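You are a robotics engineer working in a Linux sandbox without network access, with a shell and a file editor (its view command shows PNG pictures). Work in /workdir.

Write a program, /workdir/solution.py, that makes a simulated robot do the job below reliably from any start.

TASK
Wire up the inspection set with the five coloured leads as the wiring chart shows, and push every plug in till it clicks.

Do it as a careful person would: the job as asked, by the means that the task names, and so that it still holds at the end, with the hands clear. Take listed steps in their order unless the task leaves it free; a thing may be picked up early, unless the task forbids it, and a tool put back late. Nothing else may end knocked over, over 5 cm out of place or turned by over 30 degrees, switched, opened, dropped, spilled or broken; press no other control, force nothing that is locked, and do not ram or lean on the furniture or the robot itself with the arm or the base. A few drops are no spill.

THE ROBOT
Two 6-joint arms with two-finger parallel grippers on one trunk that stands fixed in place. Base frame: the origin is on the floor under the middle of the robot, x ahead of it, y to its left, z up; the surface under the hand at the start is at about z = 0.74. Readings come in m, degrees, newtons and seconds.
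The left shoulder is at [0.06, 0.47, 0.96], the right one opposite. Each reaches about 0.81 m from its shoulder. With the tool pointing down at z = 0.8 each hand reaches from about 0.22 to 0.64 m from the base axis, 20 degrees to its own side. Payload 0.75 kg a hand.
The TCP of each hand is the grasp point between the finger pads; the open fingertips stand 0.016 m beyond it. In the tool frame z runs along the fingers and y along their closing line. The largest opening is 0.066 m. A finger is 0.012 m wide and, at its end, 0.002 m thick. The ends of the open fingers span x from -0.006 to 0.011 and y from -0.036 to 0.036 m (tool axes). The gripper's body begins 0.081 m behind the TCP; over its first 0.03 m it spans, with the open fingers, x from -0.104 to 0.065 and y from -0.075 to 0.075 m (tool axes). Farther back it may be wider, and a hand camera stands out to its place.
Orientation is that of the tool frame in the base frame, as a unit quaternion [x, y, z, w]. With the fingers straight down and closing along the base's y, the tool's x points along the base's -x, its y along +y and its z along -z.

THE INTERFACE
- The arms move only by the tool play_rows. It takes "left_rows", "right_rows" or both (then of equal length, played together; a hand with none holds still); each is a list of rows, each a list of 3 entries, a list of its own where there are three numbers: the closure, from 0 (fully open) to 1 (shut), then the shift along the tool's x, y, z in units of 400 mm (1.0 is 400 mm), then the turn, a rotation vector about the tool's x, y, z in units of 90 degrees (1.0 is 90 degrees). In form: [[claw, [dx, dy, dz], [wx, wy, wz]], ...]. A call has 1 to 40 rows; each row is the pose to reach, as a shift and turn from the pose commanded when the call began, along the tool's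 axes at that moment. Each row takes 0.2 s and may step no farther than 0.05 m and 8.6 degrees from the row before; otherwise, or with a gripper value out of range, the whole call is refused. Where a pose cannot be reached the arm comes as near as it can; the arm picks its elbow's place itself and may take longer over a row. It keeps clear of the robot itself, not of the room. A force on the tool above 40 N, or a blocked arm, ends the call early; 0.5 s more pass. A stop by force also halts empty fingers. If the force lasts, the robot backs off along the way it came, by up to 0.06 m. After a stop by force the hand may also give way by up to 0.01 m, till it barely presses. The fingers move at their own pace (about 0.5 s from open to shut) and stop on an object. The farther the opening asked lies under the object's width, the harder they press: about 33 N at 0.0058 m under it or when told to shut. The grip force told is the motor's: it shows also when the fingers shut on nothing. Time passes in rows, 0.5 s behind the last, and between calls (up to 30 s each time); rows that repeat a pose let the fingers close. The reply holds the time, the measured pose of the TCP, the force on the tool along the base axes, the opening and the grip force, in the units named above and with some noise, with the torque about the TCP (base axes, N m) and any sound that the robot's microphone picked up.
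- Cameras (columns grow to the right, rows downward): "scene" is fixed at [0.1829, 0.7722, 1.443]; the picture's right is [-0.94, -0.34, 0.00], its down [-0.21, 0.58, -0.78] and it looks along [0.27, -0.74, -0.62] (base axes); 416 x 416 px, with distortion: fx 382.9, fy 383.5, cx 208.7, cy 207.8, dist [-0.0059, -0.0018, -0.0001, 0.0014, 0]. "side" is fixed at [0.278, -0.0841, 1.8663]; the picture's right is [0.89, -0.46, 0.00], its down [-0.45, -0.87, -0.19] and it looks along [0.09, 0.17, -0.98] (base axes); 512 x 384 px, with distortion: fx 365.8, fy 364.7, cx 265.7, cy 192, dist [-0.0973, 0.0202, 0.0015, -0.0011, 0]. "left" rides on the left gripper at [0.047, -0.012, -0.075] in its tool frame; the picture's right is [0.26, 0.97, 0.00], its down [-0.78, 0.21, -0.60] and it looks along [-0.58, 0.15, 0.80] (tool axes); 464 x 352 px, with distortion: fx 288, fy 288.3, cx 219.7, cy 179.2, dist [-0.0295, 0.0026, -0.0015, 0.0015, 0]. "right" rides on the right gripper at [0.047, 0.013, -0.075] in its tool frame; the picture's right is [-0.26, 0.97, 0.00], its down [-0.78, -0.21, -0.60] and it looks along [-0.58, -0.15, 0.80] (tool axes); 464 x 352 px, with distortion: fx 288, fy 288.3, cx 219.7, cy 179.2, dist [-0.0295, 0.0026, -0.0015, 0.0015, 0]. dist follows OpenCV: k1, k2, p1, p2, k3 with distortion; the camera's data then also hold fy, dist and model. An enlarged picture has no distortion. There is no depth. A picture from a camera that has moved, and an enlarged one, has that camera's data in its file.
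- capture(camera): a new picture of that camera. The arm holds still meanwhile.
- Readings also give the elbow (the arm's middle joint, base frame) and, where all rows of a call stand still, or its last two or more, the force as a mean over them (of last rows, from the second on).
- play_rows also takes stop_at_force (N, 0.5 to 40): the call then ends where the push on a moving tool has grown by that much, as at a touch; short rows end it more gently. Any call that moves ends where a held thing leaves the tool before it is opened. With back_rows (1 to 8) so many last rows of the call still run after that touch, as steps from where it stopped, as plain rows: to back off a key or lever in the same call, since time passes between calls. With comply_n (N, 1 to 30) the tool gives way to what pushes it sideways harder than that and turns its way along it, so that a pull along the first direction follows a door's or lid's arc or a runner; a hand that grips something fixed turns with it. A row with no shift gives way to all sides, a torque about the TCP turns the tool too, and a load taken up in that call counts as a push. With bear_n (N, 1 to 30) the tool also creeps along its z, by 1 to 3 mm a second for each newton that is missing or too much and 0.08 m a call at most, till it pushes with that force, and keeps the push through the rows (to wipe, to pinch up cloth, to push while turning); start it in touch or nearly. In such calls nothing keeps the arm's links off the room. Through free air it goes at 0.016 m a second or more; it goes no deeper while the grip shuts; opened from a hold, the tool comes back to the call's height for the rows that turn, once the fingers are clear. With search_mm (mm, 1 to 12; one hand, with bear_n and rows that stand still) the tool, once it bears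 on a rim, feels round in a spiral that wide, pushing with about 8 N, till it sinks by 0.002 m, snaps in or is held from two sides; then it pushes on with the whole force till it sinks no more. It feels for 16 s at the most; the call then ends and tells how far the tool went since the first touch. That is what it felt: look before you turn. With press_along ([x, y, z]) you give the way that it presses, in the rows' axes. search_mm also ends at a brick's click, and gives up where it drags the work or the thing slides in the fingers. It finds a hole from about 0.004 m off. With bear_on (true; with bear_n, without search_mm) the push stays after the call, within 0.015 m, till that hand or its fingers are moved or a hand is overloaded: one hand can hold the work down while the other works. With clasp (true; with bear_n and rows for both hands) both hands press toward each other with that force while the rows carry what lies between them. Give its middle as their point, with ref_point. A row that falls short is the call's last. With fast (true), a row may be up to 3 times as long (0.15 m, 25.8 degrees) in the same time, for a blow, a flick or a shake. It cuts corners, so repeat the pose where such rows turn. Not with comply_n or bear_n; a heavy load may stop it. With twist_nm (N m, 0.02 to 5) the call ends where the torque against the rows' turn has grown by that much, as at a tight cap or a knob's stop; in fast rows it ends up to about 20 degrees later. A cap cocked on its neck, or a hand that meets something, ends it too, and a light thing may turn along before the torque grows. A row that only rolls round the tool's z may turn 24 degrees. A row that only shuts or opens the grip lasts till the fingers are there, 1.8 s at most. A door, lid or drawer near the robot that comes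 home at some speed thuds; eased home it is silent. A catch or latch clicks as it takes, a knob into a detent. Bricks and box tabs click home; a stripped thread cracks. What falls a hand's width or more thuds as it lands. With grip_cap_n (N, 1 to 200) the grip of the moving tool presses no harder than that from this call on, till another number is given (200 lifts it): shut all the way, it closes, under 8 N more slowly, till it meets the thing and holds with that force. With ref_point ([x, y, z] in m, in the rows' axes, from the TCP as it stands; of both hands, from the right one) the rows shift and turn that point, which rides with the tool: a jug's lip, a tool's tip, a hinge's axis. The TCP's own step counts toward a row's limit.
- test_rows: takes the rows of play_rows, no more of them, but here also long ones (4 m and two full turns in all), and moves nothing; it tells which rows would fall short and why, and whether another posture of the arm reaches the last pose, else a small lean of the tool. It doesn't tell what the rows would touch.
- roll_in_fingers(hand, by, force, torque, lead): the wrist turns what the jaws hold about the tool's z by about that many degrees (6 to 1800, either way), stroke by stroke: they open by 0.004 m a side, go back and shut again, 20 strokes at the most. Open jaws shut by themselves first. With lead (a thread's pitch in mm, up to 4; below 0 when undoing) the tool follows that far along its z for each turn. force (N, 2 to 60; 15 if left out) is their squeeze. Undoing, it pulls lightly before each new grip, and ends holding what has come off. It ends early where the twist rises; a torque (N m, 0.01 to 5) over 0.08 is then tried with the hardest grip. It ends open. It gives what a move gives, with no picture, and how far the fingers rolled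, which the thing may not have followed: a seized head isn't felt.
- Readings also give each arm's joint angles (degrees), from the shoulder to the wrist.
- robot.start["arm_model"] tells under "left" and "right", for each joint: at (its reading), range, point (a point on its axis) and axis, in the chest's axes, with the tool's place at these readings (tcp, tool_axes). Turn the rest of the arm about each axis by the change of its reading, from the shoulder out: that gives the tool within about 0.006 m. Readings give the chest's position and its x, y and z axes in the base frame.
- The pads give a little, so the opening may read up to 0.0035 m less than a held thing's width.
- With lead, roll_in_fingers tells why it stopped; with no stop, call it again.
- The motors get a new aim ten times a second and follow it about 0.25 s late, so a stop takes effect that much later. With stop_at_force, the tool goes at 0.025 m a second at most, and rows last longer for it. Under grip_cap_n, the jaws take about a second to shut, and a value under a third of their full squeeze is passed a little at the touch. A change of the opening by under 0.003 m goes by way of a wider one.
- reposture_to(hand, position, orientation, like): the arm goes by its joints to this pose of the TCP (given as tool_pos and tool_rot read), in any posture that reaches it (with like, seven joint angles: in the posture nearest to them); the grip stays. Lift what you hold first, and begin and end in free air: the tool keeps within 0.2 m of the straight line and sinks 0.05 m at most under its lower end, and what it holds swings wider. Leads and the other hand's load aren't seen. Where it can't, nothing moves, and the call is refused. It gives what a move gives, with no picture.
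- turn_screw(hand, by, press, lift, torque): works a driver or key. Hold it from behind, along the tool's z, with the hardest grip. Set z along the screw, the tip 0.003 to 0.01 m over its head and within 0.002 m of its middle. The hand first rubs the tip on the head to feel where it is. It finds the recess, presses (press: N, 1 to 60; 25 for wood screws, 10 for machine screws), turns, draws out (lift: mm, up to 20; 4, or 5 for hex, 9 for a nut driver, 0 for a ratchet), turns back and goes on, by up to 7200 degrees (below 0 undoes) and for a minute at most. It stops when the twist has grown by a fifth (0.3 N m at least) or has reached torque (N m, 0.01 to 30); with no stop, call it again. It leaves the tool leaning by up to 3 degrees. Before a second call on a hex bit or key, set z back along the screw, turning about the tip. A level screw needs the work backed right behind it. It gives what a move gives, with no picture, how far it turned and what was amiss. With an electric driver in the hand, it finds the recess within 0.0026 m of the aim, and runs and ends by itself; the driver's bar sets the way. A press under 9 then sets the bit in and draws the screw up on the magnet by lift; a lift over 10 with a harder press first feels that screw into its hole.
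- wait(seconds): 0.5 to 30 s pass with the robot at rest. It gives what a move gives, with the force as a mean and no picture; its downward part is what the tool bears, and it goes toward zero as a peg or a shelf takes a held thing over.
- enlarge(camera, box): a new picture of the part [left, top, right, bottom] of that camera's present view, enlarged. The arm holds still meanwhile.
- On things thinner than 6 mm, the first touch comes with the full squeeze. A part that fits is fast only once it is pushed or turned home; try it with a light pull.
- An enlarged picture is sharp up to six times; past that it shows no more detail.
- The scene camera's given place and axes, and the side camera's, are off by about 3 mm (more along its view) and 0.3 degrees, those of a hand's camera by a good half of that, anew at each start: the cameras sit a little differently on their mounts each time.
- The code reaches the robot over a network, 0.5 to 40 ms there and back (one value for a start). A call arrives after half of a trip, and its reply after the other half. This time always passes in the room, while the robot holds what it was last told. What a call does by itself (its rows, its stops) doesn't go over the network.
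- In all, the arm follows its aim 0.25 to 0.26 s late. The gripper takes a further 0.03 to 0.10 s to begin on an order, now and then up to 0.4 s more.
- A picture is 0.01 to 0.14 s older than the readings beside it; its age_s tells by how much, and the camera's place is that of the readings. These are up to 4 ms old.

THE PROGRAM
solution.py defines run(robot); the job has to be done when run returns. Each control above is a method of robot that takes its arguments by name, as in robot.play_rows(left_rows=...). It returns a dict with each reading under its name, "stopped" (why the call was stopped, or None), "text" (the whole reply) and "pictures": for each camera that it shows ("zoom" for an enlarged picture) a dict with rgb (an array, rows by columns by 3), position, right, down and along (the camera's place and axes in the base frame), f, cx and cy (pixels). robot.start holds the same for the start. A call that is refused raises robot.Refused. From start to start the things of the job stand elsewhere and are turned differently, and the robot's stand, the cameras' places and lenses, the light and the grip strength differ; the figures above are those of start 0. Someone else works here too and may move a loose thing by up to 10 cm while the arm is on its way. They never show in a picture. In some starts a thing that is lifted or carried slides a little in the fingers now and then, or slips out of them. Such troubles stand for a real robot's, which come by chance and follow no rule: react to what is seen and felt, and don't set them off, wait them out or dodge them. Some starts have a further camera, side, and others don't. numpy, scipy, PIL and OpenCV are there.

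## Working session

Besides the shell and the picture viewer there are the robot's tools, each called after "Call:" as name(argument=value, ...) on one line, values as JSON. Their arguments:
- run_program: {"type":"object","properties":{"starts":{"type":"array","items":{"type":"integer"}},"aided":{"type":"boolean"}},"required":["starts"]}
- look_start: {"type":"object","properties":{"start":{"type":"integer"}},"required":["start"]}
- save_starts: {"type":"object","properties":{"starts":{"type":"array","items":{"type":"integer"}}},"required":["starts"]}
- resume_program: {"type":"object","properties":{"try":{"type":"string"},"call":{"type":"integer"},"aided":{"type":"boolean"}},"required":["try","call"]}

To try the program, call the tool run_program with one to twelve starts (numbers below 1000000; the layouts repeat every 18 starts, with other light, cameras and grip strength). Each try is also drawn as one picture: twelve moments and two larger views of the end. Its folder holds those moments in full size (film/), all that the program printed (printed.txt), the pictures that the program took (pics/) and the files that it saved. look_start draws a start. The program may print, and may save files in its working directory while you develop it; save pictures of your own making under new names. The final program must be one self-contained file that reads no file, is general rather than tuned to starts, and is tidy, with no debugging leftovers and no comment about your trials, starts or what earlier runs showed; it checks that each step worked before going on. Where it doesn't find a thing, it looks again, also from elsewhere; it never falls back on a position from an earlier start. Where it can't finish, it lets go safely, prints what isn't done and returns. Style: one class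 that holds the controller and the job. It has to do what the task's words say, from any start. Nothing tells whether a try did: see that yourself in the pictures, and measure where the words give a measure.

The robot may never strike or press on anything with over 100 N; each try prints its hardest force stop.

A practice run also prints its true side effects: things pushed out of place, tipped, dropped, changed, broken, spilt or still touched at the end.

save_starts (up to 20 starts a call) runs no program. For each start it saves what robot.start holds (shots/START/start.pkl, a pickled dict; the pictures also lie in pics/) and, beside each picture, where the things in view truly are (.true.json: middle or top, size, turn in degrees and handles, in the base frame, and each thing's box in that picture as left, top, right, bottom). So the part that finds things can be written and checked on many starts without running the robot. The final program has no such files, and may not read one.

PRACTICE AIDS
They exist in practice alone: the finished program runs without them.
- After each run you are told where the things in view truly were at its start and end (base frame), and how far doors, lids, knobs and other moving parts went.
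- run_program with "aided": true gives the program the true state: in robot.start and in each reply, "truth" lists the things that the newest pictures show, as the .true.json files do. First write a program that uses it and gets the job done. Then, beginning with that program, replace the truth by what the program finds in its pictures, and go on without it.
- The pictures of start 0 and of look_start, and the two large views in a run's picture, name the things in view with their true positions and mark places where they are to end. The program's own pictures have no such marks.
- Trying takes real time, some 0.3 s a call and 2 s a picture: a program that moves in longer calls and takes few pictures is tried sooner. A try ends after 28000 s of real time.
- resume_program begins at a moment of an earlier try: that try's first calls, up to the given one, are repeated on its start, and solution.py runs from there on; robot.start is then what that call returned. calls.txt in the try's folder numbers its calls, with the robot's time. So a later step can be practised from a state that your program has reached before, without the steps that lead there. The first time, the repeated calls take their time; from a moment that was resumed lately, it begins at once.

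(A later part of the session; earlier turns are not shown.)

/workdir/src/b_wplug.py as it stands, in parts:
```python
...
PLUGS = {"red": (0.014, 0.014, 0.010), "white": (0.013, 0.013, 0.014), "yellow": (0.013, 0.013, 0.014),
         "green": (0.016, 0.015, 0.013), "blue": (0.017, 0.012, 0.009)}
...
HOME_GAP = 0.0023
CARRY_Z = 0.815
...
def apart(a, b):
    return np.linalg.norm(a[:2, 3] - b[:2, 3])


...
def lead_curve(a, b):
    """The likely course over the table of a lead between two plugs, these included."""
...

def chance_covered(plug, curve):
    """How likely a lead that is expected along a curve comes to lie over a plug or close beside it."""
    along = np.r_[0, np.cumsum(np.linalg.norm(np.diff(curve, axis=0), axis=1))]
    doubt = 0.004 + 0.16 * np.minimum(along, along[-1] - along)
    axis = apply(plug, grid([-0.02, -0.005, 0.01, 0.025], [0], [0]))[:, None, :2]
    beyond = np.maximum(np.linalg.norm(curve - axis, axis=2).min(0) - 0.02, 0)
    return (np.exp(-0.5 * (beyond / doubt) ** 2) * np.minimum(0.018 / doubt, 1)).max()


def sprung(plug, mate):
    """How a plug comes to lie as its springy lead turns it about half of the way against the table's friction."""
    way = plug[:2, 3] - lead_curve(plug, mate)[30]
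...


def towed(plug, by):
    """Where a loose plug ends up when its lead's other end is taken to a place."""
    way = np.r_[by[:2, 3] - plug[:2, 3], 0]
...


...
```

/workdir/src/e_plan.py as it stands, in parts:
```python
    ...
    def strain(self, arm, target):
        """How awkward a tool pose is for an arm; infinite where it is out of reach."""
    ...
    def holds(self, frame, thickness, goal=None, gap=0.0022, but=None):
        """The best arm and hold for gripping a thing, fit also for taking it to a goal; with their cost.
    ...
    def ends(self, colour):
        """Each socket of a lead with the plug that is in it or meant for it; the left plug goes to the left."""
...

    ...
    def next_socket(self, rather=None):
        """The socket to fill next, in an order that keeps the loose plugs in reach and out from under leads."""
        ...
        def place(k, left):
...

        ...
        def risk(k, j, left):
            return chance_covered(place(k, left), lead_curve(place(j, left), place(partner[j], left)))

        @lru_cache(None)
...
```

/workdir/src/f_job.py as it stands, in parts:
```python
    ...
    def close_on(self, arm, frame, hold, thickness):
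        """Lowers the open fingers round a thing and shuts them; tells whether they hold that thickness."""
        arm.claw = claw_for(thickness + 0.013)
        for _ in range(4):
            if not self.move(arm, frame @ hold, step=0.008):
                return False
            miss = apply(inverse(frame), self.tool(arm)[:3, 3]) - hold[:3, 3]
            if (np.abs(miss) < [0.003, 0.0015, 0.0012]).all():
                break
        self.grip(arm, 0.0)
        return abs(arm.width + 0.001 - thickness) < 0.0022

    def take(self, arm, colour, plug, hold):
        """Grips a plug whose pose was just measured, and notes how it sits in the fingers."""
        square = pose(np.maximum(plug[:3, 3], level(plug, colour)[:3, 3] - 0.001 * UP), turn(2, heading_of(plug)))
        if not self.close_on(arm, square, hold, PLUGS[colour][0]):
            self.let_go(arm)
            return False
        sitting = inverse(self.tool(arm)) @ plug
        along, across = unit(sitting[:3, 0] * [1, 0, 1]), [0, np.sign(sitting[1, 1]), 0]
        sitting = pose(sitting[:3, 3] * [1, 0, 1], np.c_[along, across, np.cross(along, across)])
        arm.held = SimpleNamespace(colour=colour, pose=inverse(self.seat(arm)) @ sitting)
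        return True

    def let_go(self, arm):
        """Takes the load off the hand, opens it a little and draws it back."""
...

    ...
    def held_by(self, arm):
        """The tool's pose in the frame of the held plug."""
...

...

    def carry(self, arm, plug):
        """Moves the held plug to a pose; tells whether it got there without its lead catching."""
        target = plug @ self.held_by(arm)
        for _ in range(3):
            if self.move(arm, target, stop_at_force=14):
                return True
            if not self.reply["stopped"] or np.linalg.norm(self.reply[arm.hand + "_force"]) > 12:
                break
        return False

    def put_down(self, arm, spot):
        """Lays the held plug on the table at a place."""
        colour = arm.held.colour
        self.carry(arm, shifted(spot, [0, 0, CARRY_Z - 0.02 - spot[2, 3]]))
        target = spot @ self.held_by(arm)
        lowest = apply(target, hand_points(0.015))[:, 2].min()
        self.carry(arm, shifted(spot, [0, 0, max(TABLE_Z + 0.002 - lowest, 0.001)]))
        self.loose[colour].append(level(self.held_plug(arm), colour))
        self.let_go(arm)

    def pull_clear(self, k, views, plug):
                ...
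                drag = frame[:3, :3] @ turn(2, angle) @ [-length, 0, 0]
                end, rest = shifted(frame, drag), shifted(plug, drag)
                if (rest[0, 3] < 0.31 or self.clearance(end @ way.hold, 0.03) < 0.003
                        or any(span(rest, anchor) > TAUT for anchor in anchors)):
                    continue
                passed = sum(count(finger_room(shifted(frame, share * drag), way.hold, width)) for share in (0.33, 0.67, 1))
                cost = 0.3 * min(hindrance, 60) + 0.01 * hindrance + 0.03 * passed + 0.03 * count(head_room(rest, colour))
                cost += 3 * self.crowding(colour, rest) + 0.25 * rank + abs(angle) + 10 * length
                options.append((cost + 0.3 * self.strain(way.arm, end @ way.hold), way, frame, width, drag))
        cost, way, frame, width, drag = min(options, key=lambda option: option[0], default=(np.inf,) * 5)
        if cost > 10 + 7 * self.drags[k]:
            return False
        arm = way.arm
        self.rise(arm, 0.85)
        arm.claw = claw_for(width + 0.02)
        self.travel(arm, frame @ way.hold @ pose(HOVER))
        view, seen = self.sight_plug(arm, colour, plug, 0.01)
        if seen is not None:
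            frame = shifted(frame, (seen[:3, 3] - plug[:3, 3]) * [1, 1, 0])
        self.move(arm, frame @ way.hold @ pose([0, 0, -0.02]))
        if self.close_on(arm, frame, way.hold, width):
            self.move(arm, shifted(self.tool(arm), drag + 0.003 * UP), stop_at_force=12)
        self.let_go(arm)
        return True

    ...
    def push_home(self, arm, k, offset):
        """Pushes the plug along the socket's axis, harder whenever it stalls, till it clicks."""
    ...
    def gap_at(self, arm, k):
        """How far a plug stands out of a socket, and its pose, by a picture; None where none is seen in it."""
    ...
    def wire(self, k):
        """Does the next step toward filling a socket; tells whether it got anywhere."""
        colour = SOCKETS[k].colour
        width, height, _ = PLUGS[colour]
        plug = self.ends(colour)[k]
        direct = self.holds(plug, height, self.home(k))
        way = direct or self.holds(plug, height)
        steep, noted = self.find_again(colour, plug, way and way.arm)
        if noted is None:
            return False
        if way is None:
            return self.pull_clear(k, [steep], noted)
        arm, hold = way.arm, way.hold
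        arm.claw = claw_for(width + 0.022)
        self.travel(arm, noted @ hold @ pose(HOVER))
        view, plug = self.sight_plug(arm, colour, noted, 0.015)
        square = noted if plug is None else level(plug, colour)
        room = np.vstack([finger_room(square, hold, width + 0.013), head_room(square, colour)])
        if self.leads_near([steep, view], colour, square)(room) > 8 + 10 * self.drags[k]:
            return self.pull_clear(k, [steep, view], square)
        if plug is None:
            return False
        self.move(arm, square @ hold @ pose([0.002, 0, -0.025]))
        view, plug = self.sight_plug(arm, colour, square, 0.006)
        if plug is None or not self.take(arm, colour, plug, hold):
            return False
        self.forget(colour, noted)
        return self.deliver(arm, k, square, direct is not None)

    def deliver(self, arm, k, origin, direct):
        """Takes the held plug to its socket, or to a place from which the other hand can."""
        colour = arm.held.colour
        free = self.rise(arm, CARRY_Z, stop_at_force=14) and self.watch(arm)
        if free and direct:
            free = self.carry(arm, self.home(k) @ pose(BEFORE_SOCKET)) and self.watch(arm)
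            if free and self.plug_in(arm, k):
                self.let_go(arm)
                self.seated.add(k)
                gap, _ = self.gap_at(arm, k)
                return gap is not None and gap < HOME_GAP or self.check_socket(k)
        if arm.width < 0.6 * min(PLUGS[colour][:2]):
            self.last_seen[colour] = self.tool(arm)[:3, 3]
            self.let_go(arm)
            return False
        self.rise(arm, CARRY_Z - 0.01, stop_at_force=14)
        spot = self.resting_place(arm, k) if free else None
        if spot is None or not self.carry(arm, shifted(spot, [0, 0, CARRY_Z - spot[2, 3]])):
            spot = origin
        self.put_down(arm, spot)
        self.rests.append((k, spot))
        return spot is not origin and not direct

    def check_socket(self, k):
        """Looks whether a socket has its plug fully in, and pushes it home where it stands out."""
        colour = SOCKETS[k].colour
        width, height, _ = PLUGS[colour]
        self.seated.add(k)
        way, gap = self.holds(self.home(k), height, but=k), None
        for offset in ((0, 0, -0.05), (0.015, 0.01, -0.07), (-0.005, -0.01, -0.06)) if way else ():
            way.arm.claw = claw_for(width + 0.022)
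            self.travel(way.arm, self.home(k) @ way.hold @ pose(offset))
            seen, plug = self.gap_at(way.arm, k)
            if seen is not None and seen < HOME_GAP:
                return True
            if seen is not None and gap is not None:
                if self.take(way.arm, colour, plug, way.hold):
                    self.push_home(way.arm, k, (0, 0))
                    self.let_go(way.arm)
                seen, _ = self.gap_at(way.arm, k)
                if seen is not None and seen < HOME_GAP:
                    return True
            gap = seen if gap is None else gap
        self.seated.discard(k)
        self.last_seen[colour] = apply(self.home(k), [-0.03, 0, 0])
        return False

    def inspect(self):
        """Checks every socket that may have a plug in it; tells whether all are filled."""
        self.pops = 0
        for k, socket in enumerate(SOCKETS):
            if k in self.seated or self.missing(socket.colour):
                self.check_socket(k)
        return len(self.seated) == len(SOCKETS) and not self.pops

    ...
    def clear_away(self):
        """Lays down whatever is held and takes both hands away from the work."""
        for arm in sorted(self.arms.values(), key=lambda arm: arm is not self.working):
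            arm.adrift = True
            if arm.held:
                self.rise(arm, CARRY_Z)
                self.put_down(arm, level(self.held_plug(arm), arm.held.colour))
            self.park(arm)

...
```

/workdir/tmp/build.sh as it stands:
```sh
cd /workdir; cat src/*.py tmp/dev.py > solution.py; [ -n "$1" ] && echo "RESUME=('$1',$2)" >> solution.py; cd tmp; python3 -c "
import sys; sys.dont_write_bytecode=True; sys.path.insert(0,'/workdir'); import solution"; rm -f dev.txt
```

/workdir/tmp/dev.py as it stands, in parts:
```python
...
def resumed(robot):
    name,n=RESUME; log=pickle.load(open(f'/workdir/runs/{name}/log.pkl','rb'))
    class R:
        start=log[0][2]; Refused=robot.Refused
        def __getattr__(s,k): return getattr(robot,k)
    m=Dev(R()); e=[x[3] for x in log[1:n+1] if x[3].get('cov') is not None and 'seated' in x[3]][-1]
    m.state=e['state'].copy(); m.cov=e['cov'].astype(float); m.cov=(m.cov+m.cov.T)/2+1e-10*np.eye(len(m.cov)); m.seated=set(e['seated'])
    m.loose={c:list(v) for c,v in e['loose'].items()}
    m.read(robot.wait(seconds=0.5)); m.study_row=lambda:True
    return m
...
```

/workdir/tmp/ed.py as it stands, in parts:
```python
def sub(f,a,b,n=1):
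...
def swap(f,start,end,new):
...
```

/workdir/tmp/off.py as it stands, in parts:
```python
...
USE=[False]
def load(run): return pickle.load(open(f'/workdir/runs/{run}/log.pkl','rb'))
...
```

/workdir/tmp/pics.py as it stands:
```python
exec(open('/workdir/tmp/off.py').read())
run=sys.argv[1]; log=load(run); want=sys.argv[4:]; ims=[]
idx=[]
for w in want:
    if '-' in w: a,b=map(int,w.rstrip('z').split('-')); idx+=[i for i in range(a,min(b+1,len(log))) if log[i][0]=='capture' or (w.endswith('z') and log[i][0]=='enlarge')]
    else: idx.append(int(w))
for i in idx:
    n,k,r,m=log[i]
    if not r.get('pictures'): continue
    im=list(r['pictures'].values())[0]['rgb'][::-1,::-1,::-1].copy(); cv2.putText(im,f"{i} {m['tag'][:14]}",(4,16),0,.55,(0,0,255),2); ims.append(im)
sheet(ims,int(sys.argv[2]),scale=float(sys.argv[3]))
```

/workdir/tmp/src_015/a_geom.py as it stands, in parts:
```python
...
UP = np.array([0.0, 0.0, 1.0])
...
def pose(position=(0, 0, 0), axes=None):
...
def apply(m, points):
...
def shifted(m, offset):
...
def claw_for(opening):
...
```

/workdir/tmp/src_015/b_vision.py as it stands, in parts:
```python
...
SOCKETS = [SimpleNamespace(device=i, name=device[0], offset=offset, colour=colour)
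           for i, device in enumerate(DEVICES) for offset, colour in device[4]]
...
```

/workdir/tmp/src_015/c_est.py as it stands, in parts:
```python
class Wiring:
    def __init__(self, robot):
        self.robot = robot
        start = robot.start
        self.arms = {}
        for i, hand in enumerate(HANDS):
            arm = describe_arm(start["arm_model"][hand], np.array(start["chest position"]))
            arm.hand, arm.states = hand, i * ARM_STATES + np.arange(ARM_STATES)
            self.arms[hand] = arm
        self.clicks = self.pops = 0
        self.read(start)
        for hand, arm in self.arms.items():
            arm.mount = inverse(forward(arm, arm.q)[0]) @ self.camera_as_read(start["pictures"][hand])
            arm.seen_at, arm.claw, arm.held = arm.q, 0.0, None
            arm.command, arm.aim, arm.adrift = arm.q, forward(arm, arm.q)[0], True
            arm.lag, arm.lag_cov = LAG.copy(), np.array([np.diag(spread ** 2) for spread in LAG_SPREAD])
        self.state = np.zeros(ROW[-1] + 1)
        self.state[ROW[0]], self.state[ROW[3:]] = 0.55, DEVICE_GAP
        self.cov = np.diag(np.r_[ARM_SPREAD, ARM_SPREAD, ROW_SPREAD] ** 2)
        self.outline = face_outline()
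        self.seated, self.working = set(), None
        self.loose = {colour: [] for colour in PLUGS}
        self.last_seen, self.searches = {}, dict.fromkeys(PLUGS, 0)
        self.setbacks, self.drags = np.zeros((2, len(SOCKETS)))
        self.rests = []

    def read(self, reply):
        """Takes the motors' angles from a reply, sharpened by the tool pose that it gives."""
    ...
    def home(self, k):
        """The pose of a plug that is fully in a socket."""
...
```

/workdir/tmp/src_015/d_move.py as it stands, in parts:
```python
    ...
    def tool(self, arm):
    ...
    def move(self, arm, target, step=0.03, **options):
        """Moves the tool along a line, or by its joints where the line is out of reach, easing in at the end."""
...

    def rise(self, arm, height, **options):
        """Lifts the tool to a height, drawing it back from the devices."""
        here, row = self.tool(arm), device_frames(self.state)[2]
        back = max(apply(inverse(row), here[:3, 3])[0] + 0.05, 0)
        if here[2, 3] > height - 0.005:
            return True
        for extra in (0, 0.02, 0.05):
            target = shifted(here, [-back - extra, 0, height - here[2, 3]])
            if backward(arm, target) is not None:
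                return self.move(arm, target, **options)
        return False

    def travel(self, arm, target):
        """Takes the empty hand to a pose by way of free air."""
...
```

View /workdir/tmp/a.png

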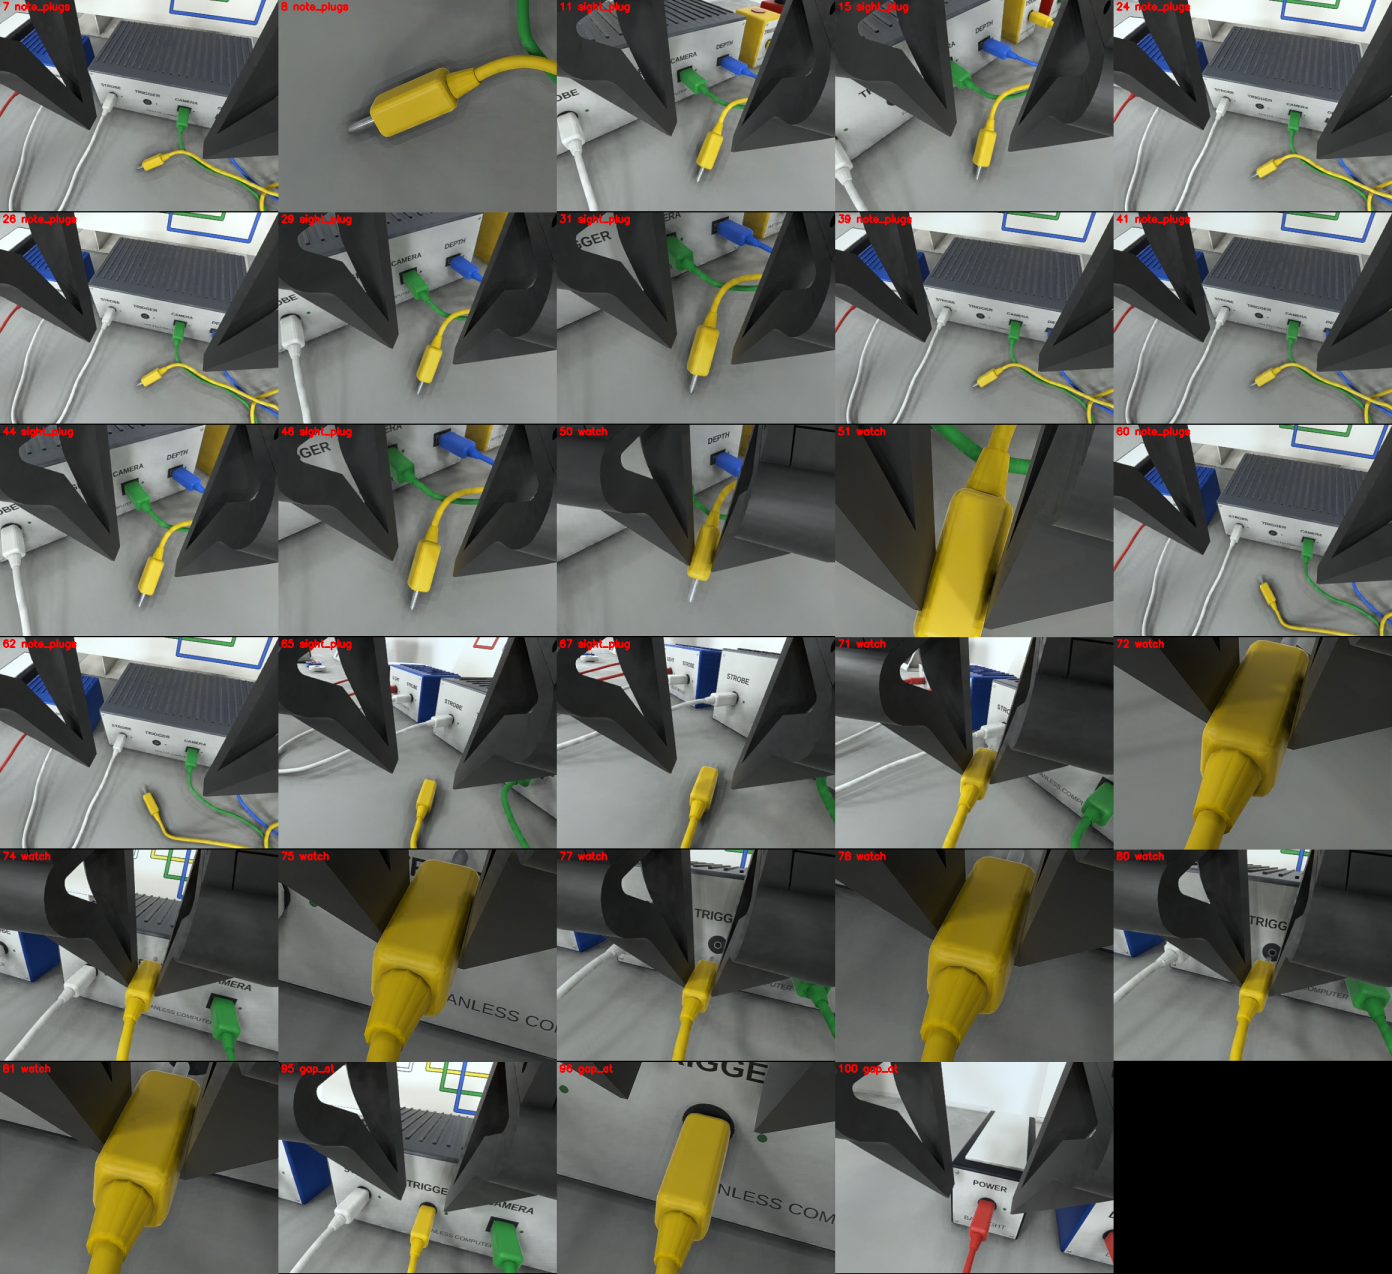

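```bash
cd /workdir/tmp && cat > t37.py <<'E'
from off import *
for run,lo in (('016_start16',425),('017_start16',0)):
    log=load(run); out=[]
    for i,(n,k,r,m) in enumerate(log):
        if i>=lo and r.get('truth') and n=='capture':
            for t in r['truth']:
                if t['name']=='white plug' and abs(t['centre'][1]-0.25)<0.01: out.append((i,t['centre'][0]))
    print(run,out)
log=load('016_start16')
for i in range(426,437): print(i,log[i][0],log[i][2].get('heard'),log[i][2]['left_force'],log[i][2]['left_tool_pos'])
E
python3 t37.py; head -c 600 ../runs/017_start16/printed.txt; ls ../runs/017_start16
```

```text
016_start16 [(437, 0.531), (441, 0.531), (444, 0.531), (446, 0.531), (449, 0.531), (453, 0.531), (464, 0.531), (467, 0.531), (470, 0.531), (472, 0.531), (474, 0.531), (476, 0.531), (478, 0.531), (480, 0.531), (482, 0.531), (484, 0.531), (486, 0.531), (488, 0.531), (490, 0.531), (492, 0.531), (494, 0.531), (497, 0.531), (502, 0.531), (507, 0.531), (512, 0.531), (517, 0.531), (523, 0.531), (528, 0.531), (533, 0.531), (537, 0.531)]
017_start16 [(7, 0.529), (11, 0.529), (15, 0.529), (24, 0.529), (26, 0.529), (29, 0.529), (31, 0.529), (39, 0.529), (41, 0.529), (44, 0.529), (46, 0.529), (50, 0.529), (60, 0.529), (62, 0.529), (65, 0.529), (67, 0.529), (71, 0.529), (74, 0.529), (77, 0.529), (80, 0.529), (95, 0.529), (100, 0.529), (105, 0.529), (110, 0.529), (115, 0.529), (120, 0.529), (125, 0.529), (131, 0.529), (136, 0.529), (141, 0.529), (145, 0.529)]
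426 play_rows None [5.0, -2.4, -2.3] [0.5126, 0.2524, 0.7927]
427 play_rows None [-4.5, 2.5, 0.8] [0.5165, 0.2534, 0.7931]
428 play_rows None [-7.1, 3.4, 1.6] [0.5187, 0.2529, 0.7924]
429 play_rows None [-6.4, 2.9, 1.8] [0.5214, 0.2531, 0.7925]
430 play_rows None [-10.2, 4.2, 2.7] [0.5232, 0.2527, 0.7924]
431 play_rows None [-12.1, 4.2, 5.4] [0.5244, 0.2526, 0.7927]
432 play_rows None [-12.3, 3.3, 3.3] [0.527, 0.2527, 0.7925]
433 play_rows snap [-15.2, 2.8, 2.6] [0.5289, 0.2529, 0.7923]
434 play_rows None [-1.6, 0.1, 0.8] [0.5288, 0.2529, 0.7925]
435 play_rows None [-0.1, 0.5, -0.5] [0.5287, 0.2531, 0.7926]
436 play_rows None [3.5, -1.0, -2.9] [0.5088, 0.2526, 0.8331]
All five leads are plugged in.
seated [0, 1, 2, 3, 4, 5, 6, 7, 8, 9]
calls.txt
dev.txt
film
film.png
log.pkl
pics
printed.txt
solution.py
```

Call:
resume_program(try="016_start12", call=460, aided=true)

```text
start 12: the program ran to its end; ended at 1577 s after 355 calls; force stops 0; side effects: none; picture: runs/018_start12/film.png
truly, at the start (base frame, m): red lead middle [0.371, 0.37, 0.743]; red plug middle [0.466, 0.444, 0.747], turned -67.0 degrees; red plug middle [0.491, 0.385, 0.747], turned -67.0 degrees; white lead middle [0.338, 0.085, 0.744]; white plug middle [0.432, 0.163, 0.746], turned -63.0 degrees; white plug middle [0.459, 0.109, 0.746], turned -66.0 degrees; yellow lead middle [0.307, 0.031, 0.744]; yellow plug middle [0.429, 0.017, 0.747], turned -110.0 degrees; yellow plug middle [0.406, -0.043, 0.746], turned -111.0 degrees; green lead middle [0.338, -0.129, 0.743]; green plug middle [0.46, -0.115, 0.747], turned -99.0 degrees; green plug middle [0.45, -0.178, 0.747], turned -99.0 degrees; blue lead middle [0.409, -0.361, 0.743]; blue plug middle [0.48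, -0.264, 0.746], turned -52.0 degrees; blue plug middle [0.52, -0.314, 0.746], turned -52.0 degrees
truly, at the end (base frame, m): red lead middle [0.415, 0.361, 0.762]; red plug middle [0.528, 0.415, 0.78], turned -90.0 degrees; red plug middle [0.529, 0.31, 0.78], turned -90.0 degrees; white lead middle [0.429, 0.159, 0.764]; white plug middle [0.531, 0.25, 0.78], turned -89.0 degrees; white plug middle [0.531, 0.145, 0.78], turned -90.0 degrees; yellow lead middle [0.428, -0.004, 0.758]; yellow plug middle [0.519, 0.113, 0.751], turned -88.0 degrees; yellow plug middle [0.53, -0.135, 0.78], turned -91.0 degrees; green lead middle [0.434, -0.102, 0.762]; green plug middle [0.53, 0.025, 0.78], turned -90.0 degrees; green plug middle [0.531, -0.23, 0.78], turned -90.0 degrees; blue lead middle [0.452, -0.195, 0.762]; blue plug middle [0.526, -0.037, 0.779], turned -86.0 degrees; blue plug middle [0.528, -0.35, 0.78], turned -90.0 degrees; screw-in filter middle [0.34, 0.71, 0.746], turned -90.0 degrees
Not done: the yellow lead is not plugged into the computer.
seated [0, 1, 2, 3, 5, 6, 7, 8, 9]
```

```bash
cd /workdir && python3 tmp/sum.py 018_start12; grep -E 'close_on' runs/018_start12/dev.txt | grep -v ' mv ' | cut -c1-130 | head -20; python3 tmp/pics.py 018_start12 6 0.5 5-140
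```

```text
6 k4 seeL @l(507,143,7) cov975 dragF =>F
16 k4 seeL @l(507,143,7) cov965 seeL STOP32pull_clear FAR32 dragT =>T
40 k4 seeL @l(506,128,-7) cov135 seeL NOSIGHT STOP55pull_clear FAR55 dragT =>T
64 k4 seeL @l(502,128,-3) cov113 seeL NOSIGHT STOP80pull_clear FAR80 dragT =>T
88 k4 seeL @l(508,126,-6) cov90 seeL NOSIGHT dragT =>T
110 k4 seeL seeL NOSIGHT STOP122pull_clear FAR122 dragT =>T
130 k4 seeL seeL @l(510,118,-6) STOP142pull_clear FAR142 dragT =>T
151 k4 seeL seeL @l(503,111,-12) FAR163 dragT =>T
172 k4 seeL seeL @l(503,106,-11) STOP184pull_clear FAR184 dragT =>T
  gap-0.1 gap-0.7 gap-0.2 gap2.9 gap2.3 PUSH_HOME [15.02 -0.21 -0.14] gap-0.5 gap-1.0 gap1.7 gapNone gapNone gapNone check_socket7F gap-2.0 gap-1.1 inspect->F
267 k7 seeR @r(486,-110,-44) snap12 gap-1.1 =>T
  gap-0.1 gap-0.7 gap-0.2 gap-0.5 gap-1.0 gap1.2 gap-0.6 gap-1.9 gap-1.3 inspect->F seated [0, 1, 2, 3, 5, 6, 7, 8, 9]
  close_on 30-31 l (433,134,7) (-2,0,180) 0.0045 -> True 0.0024
  close_on 53-54 l (431,133,5) (-2,0,180) 0.0045 -> True 0.0019
  close_on 78-79 l (426,131,5) (-2,0,180) 0.0045 -> True 0.0024
  close_on 100-101 l (432,131,2) (-2,0,180) 0.0045 -> True 0.0023
  close_on 120-121 l (430,123,2) (-2,0,180) 0.0045 -> True 0.0028
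  close_on 140-141 l (444,123,2) (-2,0,180) 0.0045 -> True 0.0028
  close_on 161-162 l (439,123,-5) (-2,0,180) 0.0045 -> True 0.0029
  close_on 182-183 l (438,117,-4) (-2,0,180) 0.0045 -> True 0.0027
  close_on 216-217 l (526,149,2) (-2,0,180) 0.0130 -> True 0.0119
  close_on 275-276 r (486,-109,-43) (-2,0,180) 0.0130 -> True 0.0122
```

View /workdir/tmp/a.png

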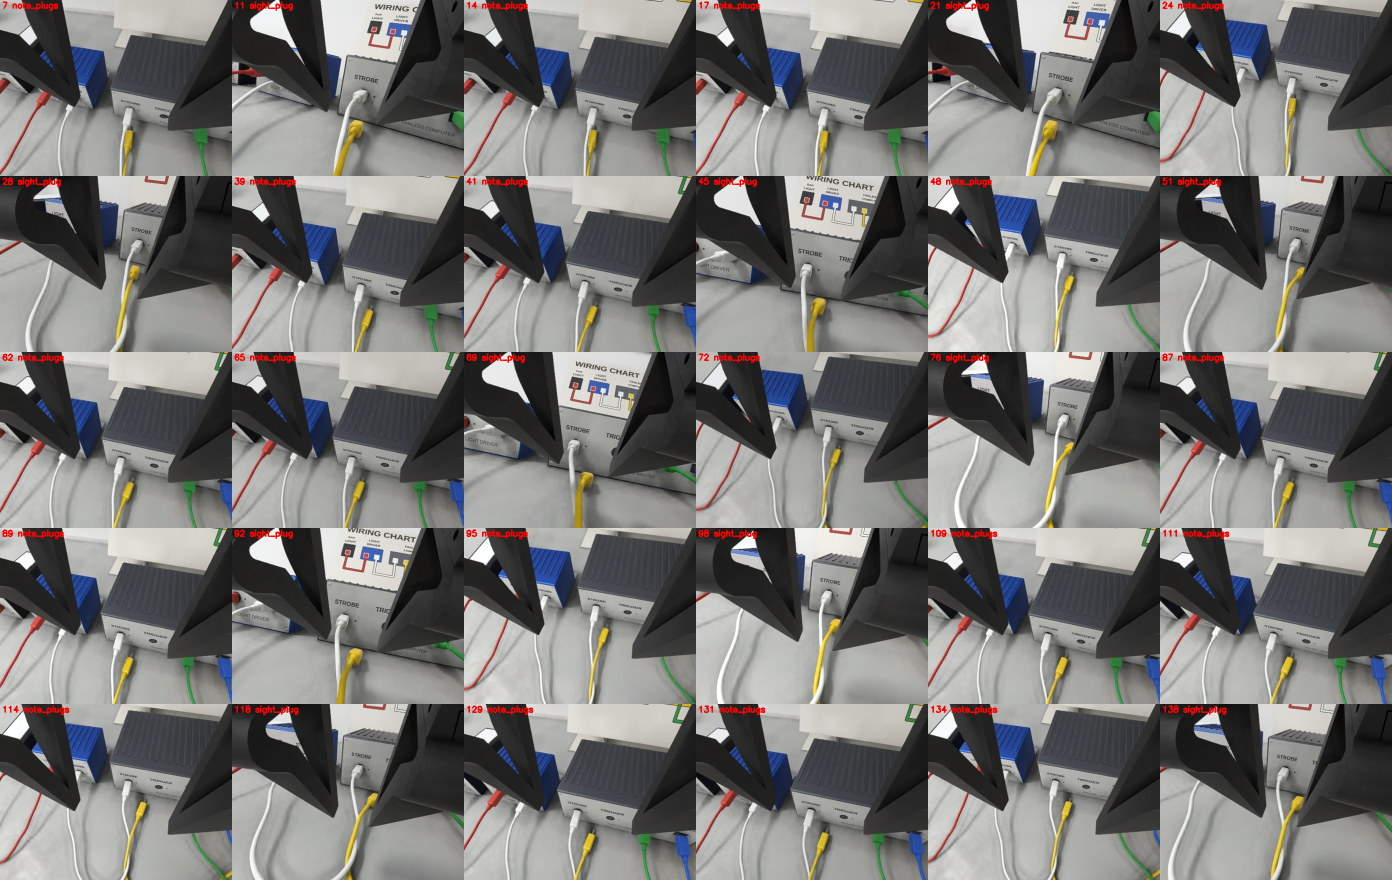

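```bash
cd /workdir && grep -h '!far.*pull_clear' runs/01[2-8]*/dev.txt | cut -c1-120; grep -c 'pull_clear.*True' runs/01[2-8]*/dev.txt | tr '\n' ' '; python3 - <<'E'
import pickle
log=pickle.load(open('/workdir/runs/018_start12/log.pkl','rb'))
for i in (31,32,54,55,100,101,102): print(i,log[i][2]['left_tool_pos'],log[i][2]['left_force'],log[i][2]['stopped'])
E
```

```text
!far 404 l pull_clear err [ 23.9 -11.   -3.4] F [0.9, -5.7, -3.8] q [ 75.  43.  89. -40.  33.  72.]
!far 153 r pull_clear err [29.6 63.2  4.2] F [-3.3, -6.4, 1.2] q [61. 50. 72.  4. 34. -6.]
!far 457 r pull_clear err [ 67.5 -17.4  -1.9] F [-1.4, -2.0, -0.1] q [ 41.  50.  73.  22.  39. -54.]
!far 32 l pull_clear err [71.9 54.   3.9] F [1.5, 1.7, 0.2] q [ 51.  39.  95. -36.  37.  91.]
!far 55 l pull_clear err [21.9 20.9  3.8] F [3.3, -1.3, 1.2] q [ 52.  42.  90. -34.  40.  89.]
!far 80 l pull_clear err [21.6 21.   3.5] F [2.0, 2.0, -0.3] q [ 53.  41.  91. -34.  40.  89.]
!far 122 l pull_clear err [23.3 21.8  3.4] F [2.5, 0.5, 0.1] q [ 53.  42.  90. -34.  39.  86.]
!far 142 l pull_clear err [24.  24.8  2.5] F [2.3, 1.0, 0.0] q [ 51.  43.  87. -33.  39.  83.]
!far 163 l pull_clear err [14.7 15.6  0.3] F [2.9, 12.2, 3.8] q [ 51.  44.  86. -31.  37.  74.]
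!far 184 l pull_clear err [78.3 40.7  6.1] F [0.2, 3.1, 1.3] q [ 51.  39.  95. -36.  33.  82.]
runs/012_start0/dev.txt:2 runs/012_start1/dev.txt:0 runs/012_start2/dev.txt:1 runs/012_start3/dev.txt:3 runs/012_start4/dev.txt:0 runs/012_start5/dev.txt:2 runs/013_start14/dev.txt:4 runs/013_start4/dev.txt:2 runs/013_start6/dev.txt:0 runs/013_start7/dev.txt:0 runs/013_start8/dev.txt:2 runs/014_start1/dev.txt:2 runs/014_start3/dev.txt:2 runs/014_start4/dev.txt:2 runs/015_start10/dev.txt:0 runs/015_start11/dev.txt:1 runs/015_start12/dev.txt:2 runs/015_start9/dev.txt:0 runs/016_start12/dev.txt:1 runs/016_start13/dev.txt:2 runs/016_start15/dev.txt:1 runs/016_start16/dev.txt:2 runs/016_start17/dev.txt:2 runs/017_start16/dev.txt:1 runs/018_start12/dev.txt:8 31 [0.432, 0.1309, 0.7587] [-2.9, 1.9, 2.2] None
32 [0.4269, 0.1282, 0.7652] [1.5, 1.7, 0.2] stopped in row 3 (left hand): the force on the tool changed by as much as was asked; the commanded pose now lies on the row's line, as far along as the tool got
54 [0.43, 0.1292, 0.7587] [-2.6, 3.2, 2.1] None
55 [0.4326, 0.1091, 0.7654] [3.3, -1.3, 1.2] stopped in row 7 (left hand): the force on the tool changed by as much as was asked; the commanded pose now lies on the row's line, as far along as the tool got
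100 [0.4297, 0.1288, 0.7586] [-3.5, 3.7, 2.0] None
101 [0.4303, 0.1284, 0.7585] [-3.2, 3.0, 1.0] None
102 [0.4417, 0.0939, 0.7622] [3.0, 8.7, 2.2] None
```

```bash
cd /workdir/tmp && python3 - <<'E'
from ed import *
swap('f_job.py','''    def carry(self''','''    def put_down(self''','''    def carry(self, arm, plug):
        """Moves the held plug to a pose; tells whether it got there without its lead catching."""
        return self.ease(arm, plug @ self.held_by(arm))

''')
sub('d_move.py','''    def rise(self''','''    def ease(self, arm, target):
        """Moves with a guard on the force; goes on after a stop that was only the joints' friction."""
        for _ in range(3):
            if self.move(arm, target, stop_at_force=14):
                return True
            if not self.reply["stopped"] or np.linalg.norm(self.reply[arm.hand + "_force"]) > 12:
                break
        return False

    def rise(self''')
sub('d_move.py','''    def rise(self, arm, height, **options):''','''    def rise(self, arm, height):''')
sub('d_move.py','''                return self.move(arm, target, **options)
        return False''','''                return self.ease(arm, target) if arm.held else self.move(arm, target)
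        return False''')
sub('f_job.py','self.rise(arm, CARRY_Z, stop_at_force=14)','self.rise(arm, CARRY_Z)')
sub('f_job.py','self.rise(arm, CARRY_Z - 0.01, stop_at_force=14)','self.rise(arm, CARRY_Z - 0.01)')
sub('f_job.py','''shuts them; tells whether they hold that thickness."""''','''shuts them; tells whether they hold something."""''')
sub('f_job.py','''        return abs(arm.width + 0.001 - thickness) < 0.0022
''','''        return arm.width > thickness - 0.0032
''')
sub('f_job.py','''        if not self.close_on(arm, square, hold, PLUGS[colour][0]):
''','''        if not self.close_on(arm, square, hold, PLUGS[colour][0]) or arm.width > PLUGS[colour][0] + 0.0012:
''')
sub('f_job.py','''            self.move(arm, shifted(self.tool(arm), drag + 0.003 * UP), stop_at_force=12)
''','''            self.ease(arm, shifted(self.tool(arm), drag + 0.003 * UP))
''')
sub('f_job.py','''                options.append((cost + 0.3 * self.strain(way.arm, end @ way.hold), way, frame, width, drag))
        cost, way, frame, width, drag = min(options, key=lambda option: option[0], default=(np.inf,) * 5)
        if cost > 10 + 7 * self.drags[k]:
            return False
''','''                cost += 5 * sum(j == k and apart(frame, tried) < 0.025 for j, tried in self.grabs)
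                options.append((cost + 0.3 * self.strain(way.arm, end @ way.hold), way, frame, width, drag))
        cost, way, frame, width, drag = min(options, key=lambda option: option[0], default=(np.inf,) * 5)
        if cost > 10 + 7 * self.drags[k]:
            return False
        self.grabs.append((k, frame))
''')
sub('f_job.py','> 8 + 10 * self.drags[k]:','> 8 * 2.2 ** self.drags[k]:')
sub('c_est.py','        self.rests = []\n','        self.rests, self.grabs = [], []\n')
sub('c_est.py','self.seated, self.working = set(), None','self.seated, self.pushed, self.working = set(), set(), None')
sub('f_job.py','''                self.seated.add(k)
                gap, _ = self.gap_at(arm, k)''','''                self.seated.add(k)
                self.pushed.add(k)
                gap, _ = self.gap_at(arm, k)''')
swap('f_job.py','''    def check_socket(self, k):''','''    def inspect(self):''','''    def check_socket(self, k):
        """Looks whether a socket has its plug fully in; pushes it home where it stands out or hasn't clicked."""
        colour = SOCKETS[k].colour
        width, height, _ = PLUGS[colour]
        self.seated.add(k)
        way = self.holds(self.home(k), height, but=k)
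        for offset in ((0, 0, -0.05), (0.015, 0.01, -0.07), (-0.005, -0.01, -0.06)) if way else ():
            way.arm.claw = claw_for(width + 0.022)
            self.travel(way.arm, self.home(k) @ way.hold @ pose(offset))
            gap, plug = self.gap_at(way.arm, k)
            if gap is not None and (gap >= HOME_GAP or k not in self.pushed):
                if self.take(way.arm, colour, plug, way.hold):
                    self.push_home(way.arm, k, (0, 0))
                    self.let_go(way.arm)
                    self.pushed.add(k)
                gap, _ = self.gap_at(way.arm, k)
            if gap is not None and gap < HOME_GAP and k in self.pushed:
                return True
        self.seated.discard(k)
        self.pushed.discard(k)
        self.last_seen[colour] = apply(self.home(k), [-0.03, 0, 0])
        return False

''')
sub('b_wplug.py','def chance_covered(plug, curve):','def chance_covered(plug, curve, stray=0.0):')
sub('b_wplug.py','''    doubt = 0.004 + 0.16 * np.minimum(along, along[-1] - along)
''','''    doubt = np.hypot(0.004 + 0.16 * np.minimum(along, along[-1] - along), stray)
''')
sub('e_plan.py','''            return chance_covered(place(k, left), lead_curve(place(j, left), place(partner[j], left)))
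''','''            plug, moved = place(k, left), (todo - left) & {partner.get(k), j, partner[j]}
            chance = chance_covered(plug, lead_curve(place(j, left), place(partner[j], left)),
                                    0.018 * (partner.get(k) in moved))
            cramped = j not in left and apart(plug, homes[j]) < 0.09 or partner[j] not in left and apart(plug, homes[partner[j]]) < 0.09
            return chance * (1 if moved else 0.6) * (2 if cramped else 1)
''')
s=open('dev.py').read().replace("m.seated=set(e['seated'])","m.seated=set(e['seated']); m.pushed=set(m.seated)"); open('dev.py','w').write(s)
E
sh build.sh 016_start12 460; cat t23.py
```

```text
from off import *
import time
log=load('012_start0')
for s in range(18):
    W=Wiring(SimpleNamespace(start=log[0][2]))
    P=true_plugs(s)
    ys=np.mean([p[1,3] for c,p in P])
    off=float(sys.argv[1].split(',')[s]) if len(sys.argv)>1 else 0
    W.state[ROW[:3]]=0.545,0.055+off,0
    for c,p in P:
        if all(apart(p,o)>0.01 for o in W.loose[c]): W.loose[c].append(level(p,c))
    out=[];t=time.time()
    while (k:=W.next_socket()) is not None:
        c=SOCKETS[k].colour; p=W.ends(c)[k]; d=W.holds(p,PLUGS[c][1],W.home(k))
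        out.append(f"{k}{d.arm.hand[0]}{np.degrees(np.arccos(-d.hold[2,2])):.0f}" if d else f'{k}HO')
        W.loose[c]=[sprung(towed(o,W.home(k)),W.home(k)) for o in W.loose[c] if o is not p]; W.seated.add(k)
    print(s,off,len(P),round(ys,2),*out,round(time.time()-t,1))
```

```bash
cd /workdir/tmp && python3 t23.py 0,0,.1,0,0,0,-.1,0,0,0,0,-.1,0,0,.1,0,0,-.1; cat > t38.py <<'E'
from off import *
USE[0]=True
for run,n in (('016_start12',198),('016_start16',218),('016_start16',290)):
    log=load(run); W=Wiring(SimpleNamespace(start=log[0][2]))
    e=[x[3] for x in log[1:n+1] if x[3].get('cov') is not None and 'seated' in x[3]][-1]
    W.state=e['state']; W.seated=set(e['seated']); W.loose={c:list(v) for c,v in e['loose'].items()}
    out=[]
    while (k:=W.next_socket()) is not None:
        c=SOCKETS[k].colour; p=W.ends(c)[k]; d=W.holds(p,PLUGS[c][1],W.home(k))
        out.append(f"{k}{d.arm.hand[0]}" if d else f'{k}HO')
        W.loose[c]=[sprung(towed(o,W.home(k)),W.home(k)) for o in W.loose[c] if o is not p]; W.seated.add(k)
    print(run,n,sorted(e['seated']),out)
E
python3 t38.py
```

```text
0 0.0 10 0.02 0l15 1l20 2l25 3l25 4l25 7r35 5HO 6r25 8r25 9r20 8.0
1 0.0 10 0.02 0l10 1l10 3l25 2l25 4l25 7r30 5HO 8r25 9r10 6r30 6.9
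2 0.1 10 0.14 4l25 5l30 7HO 6HO 8r25 9r25 3l30 2l20 1l15 0l15 7.7
3 0.0 10 0.01 4l30 5HO 7r25 6r35 9r40 8r25 3l15 2l20 1l20 0l15 7.5
4 0.0 10 0.01 0l15 1l15 2l20 3l20 4l25 5HO 8r25 7r25 6r25 9r20 7.8
5 0.0 10 0.03 4l30 5HO 8r25 7r30 3l25 2l25 1l10 0l10 6r35 9r20 9.0
6 -0.1 10 -0.13 0l20 1l25 2l25 3l35 4r40 5r20 7r25 8r25 9r10 6r10 8.9
7 0.0 10 0.04 2l20 7r30 3l20 4l35 5l40 8r25 6HO 1l15 0l10 9r20 7.5
8 0.0 10 0.06 9r15 7HO 5l35 6r35 8r25 4l25 3l25 1l10 0l15 2l25 7.2
9 0.0 10 0.03 9r15 4l30 5HO 7r25 8r25 3l25 2l25 0l10 1l10 6r35 7.2
10 0.0 10 0.04 0l15 9r20 5l35 6r35 8r25 7HO 1l20 4l25 2l15 3l15 7.0
11 -0.1 10 -0.06 3l35 2l25 4r40 5r20 6r10 8r20 9r15 7r25 1l25 0l20 7.7
12 0.0 10 0.02 2l25 1l20 0l15 3l25 4l25 5HO 9r40 7r25 6r25 8r25 7.3
13 0.0 10 0.04 0l10 1l10 9r20 3l25 2l25 4l25 5HO 7r15 6r35 8r25 7.3
14 0.1 10 0.11 3l25 2l20 1l15 0l15 4l25 5HO 7HO 6HO 8r25 9r25 7.1
15 0.0 10 0.02 4l25 5HO 9r15 6r25 8r25 7r25 1l10 0l10 2l20 3l20 7.5
16 0.0 10 0.07 9r20 5l35 8r25 6HO 7HO 4l25 0l15 1l10 3l25 2l25 7.0
17 -0.1 10 -0.09 1l25 0l20 2l25 4r40 7r25 3l35 5HO 8r25 9r10 6r10 8.6
016_start12 198 [0, 1, 2, 3] ['4l', '5HO', '9r', '7r', '6r', '8r']
016_start16 218 [5, 6, 8, 9] ['7HO', '4l', '0l', '1l', '3l', '2l']
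016_start16 290 [0, 1, 5, 6, 8, 9] ['7HO', '4l', '3l', '2l']
```

Call:
resume_program(try="016_start12", call=460, aided=true)

```text
start 12: the program ran to its end; ended at 1510 s after 344 calls; force stops 0; side effects: none; picture: runs/019_start12/film.png
truly, at the start (base frame, m): red lead middle [0.371, 0.37, 0.743]; red plug middle [0.466, 0.444, 0.747], turned -67.0 degrees; red plug middle [0.491, 0.385, 0.747], turned -67.0 degrees; white lead middle [0.338, 0.085, 0.744]; white plug middle [0.432, 0.163, 0.746], turned -63.0 degrees; white plug middle [0.459, 0.109, 0.746], turned -66.0 degrees; yellow lead middle [0.307, 0.031, 0.744]; yellow plug middle [0.429, 0.017, 0.747], turned -110.0 degrees; yellow plug middle [0.406, -0.043, 0.746], turned -111.0 degrees; green lead middle [0.338, -0.129, 0.743]; green plug middle [0.46, -0.115, 0.747], turned -99.0 degrees; green plug middle [0.45, -0.178, 0.747], turned -99.0 degrees; blue lead middle [0.409, -0.361, 0.743]; blue plug middle [0.48, -0.264, 0.746], turned -52.0 degrees; blue plug middle [0.52, -0.314, 0.746], turned -52.0 degrees
truly, at the end (base frame, m): red lead middle [0.415, 0.361, 0.762]; red plug middle [0.528, 0.415, 0.78], turned -90.0 degrees; red plug middle [0.529, 0.31, 0.78], turned -90.0 degrees; white lead middle [0.437, 0.153, 0.762]; white plug middle [0.531, 0.25, 0.78], turned -89.0 degrees; white plug middle [0.531, 0.145, 0.78], turned -90.0 degrees; yellow lead middle [0.431, -0.007, 0.759]; yellow plug middle [0.53, 0.085, 0.78], turned -91.0 degrees; yellow plug middle [0.53, -0.135, 0.78], turned -90.0 degrees; green lead middle [0.434, -0.102, 0.762]; green plug middle [0.53, 0.025, 0.78], turned -90.0 degrees; green plug middle [0.531,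 -0.23, 0.78], turned -90.0 degrees; blue lead middle [0.453, -0.194, 0.759]; blue plug middle [0.526, -0.037, 0.779], turned -86.0 degrees; blue plug middle [0.528, -0.35, 0.78], turned -90.0 degrees; screw-in filter middle [0.34, 0.71, 0.746], turned -90.0 degrees
All five leads are plugged in.
seated [0, 1, 2, 3, 4, 5, 6, 7, 8, 9]
```

```bash
cd /workdir; python3 tmp/sum.py 019_start12; python3 tmp/pics.py 019_start12 6 0.5 20-200
```

```text
6 k4 seeL @l(507,142,7) cov964 dragF =>F
16 k4 seeL @l(507,143,7) cov994 seeL STOP32pull_clear FAR32 STOP34pull_clear FAR34 STOP36pull_clear FAR36 dragT =>T
45 k4 seeL @l(505,128,-7) cov123 seeL NOSIGHT FAR59 dragT =>T
67 k4 seeL @l(506,126,-6) cov95 seeL STOP82pull_clear FAR82 STOP84pull_clear FAR84 STOP86pull_clear FAR86 dragT =>T
94 k4 seeL @l(499,122,-8) cov47 FAR101 =>F
117 k4 seeL @l(508,125,-6) cov264 seeL FAR133 dragT =>T
141 k4 seeL @l(500,108,-9) cov21 snap12 gap-0.2 =>T
  gap-0.1 gap-1.0 gap0.2 gap6.5 PUSH_HOME [14.81 -0.19 0.06] gap-0.5 gap-0.2 gap-1.1 gap1.4 gapNone gapNone gapNone check_socket7F gap-2.0 gap-1.2 inspect->F
253 k7 seeR @r(488,-110,-43) snap12 gap-1.5 =>T
  gap-0.1 gap-0.8 gap-0.3 gap-0.3 gap-0.4 gap-1.2 gap1.1 gap-1.0 gap-1.8 gap-1.0 seated [0, 1, 2, 3, 4, 5, 6, 7, 8, 9]
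```

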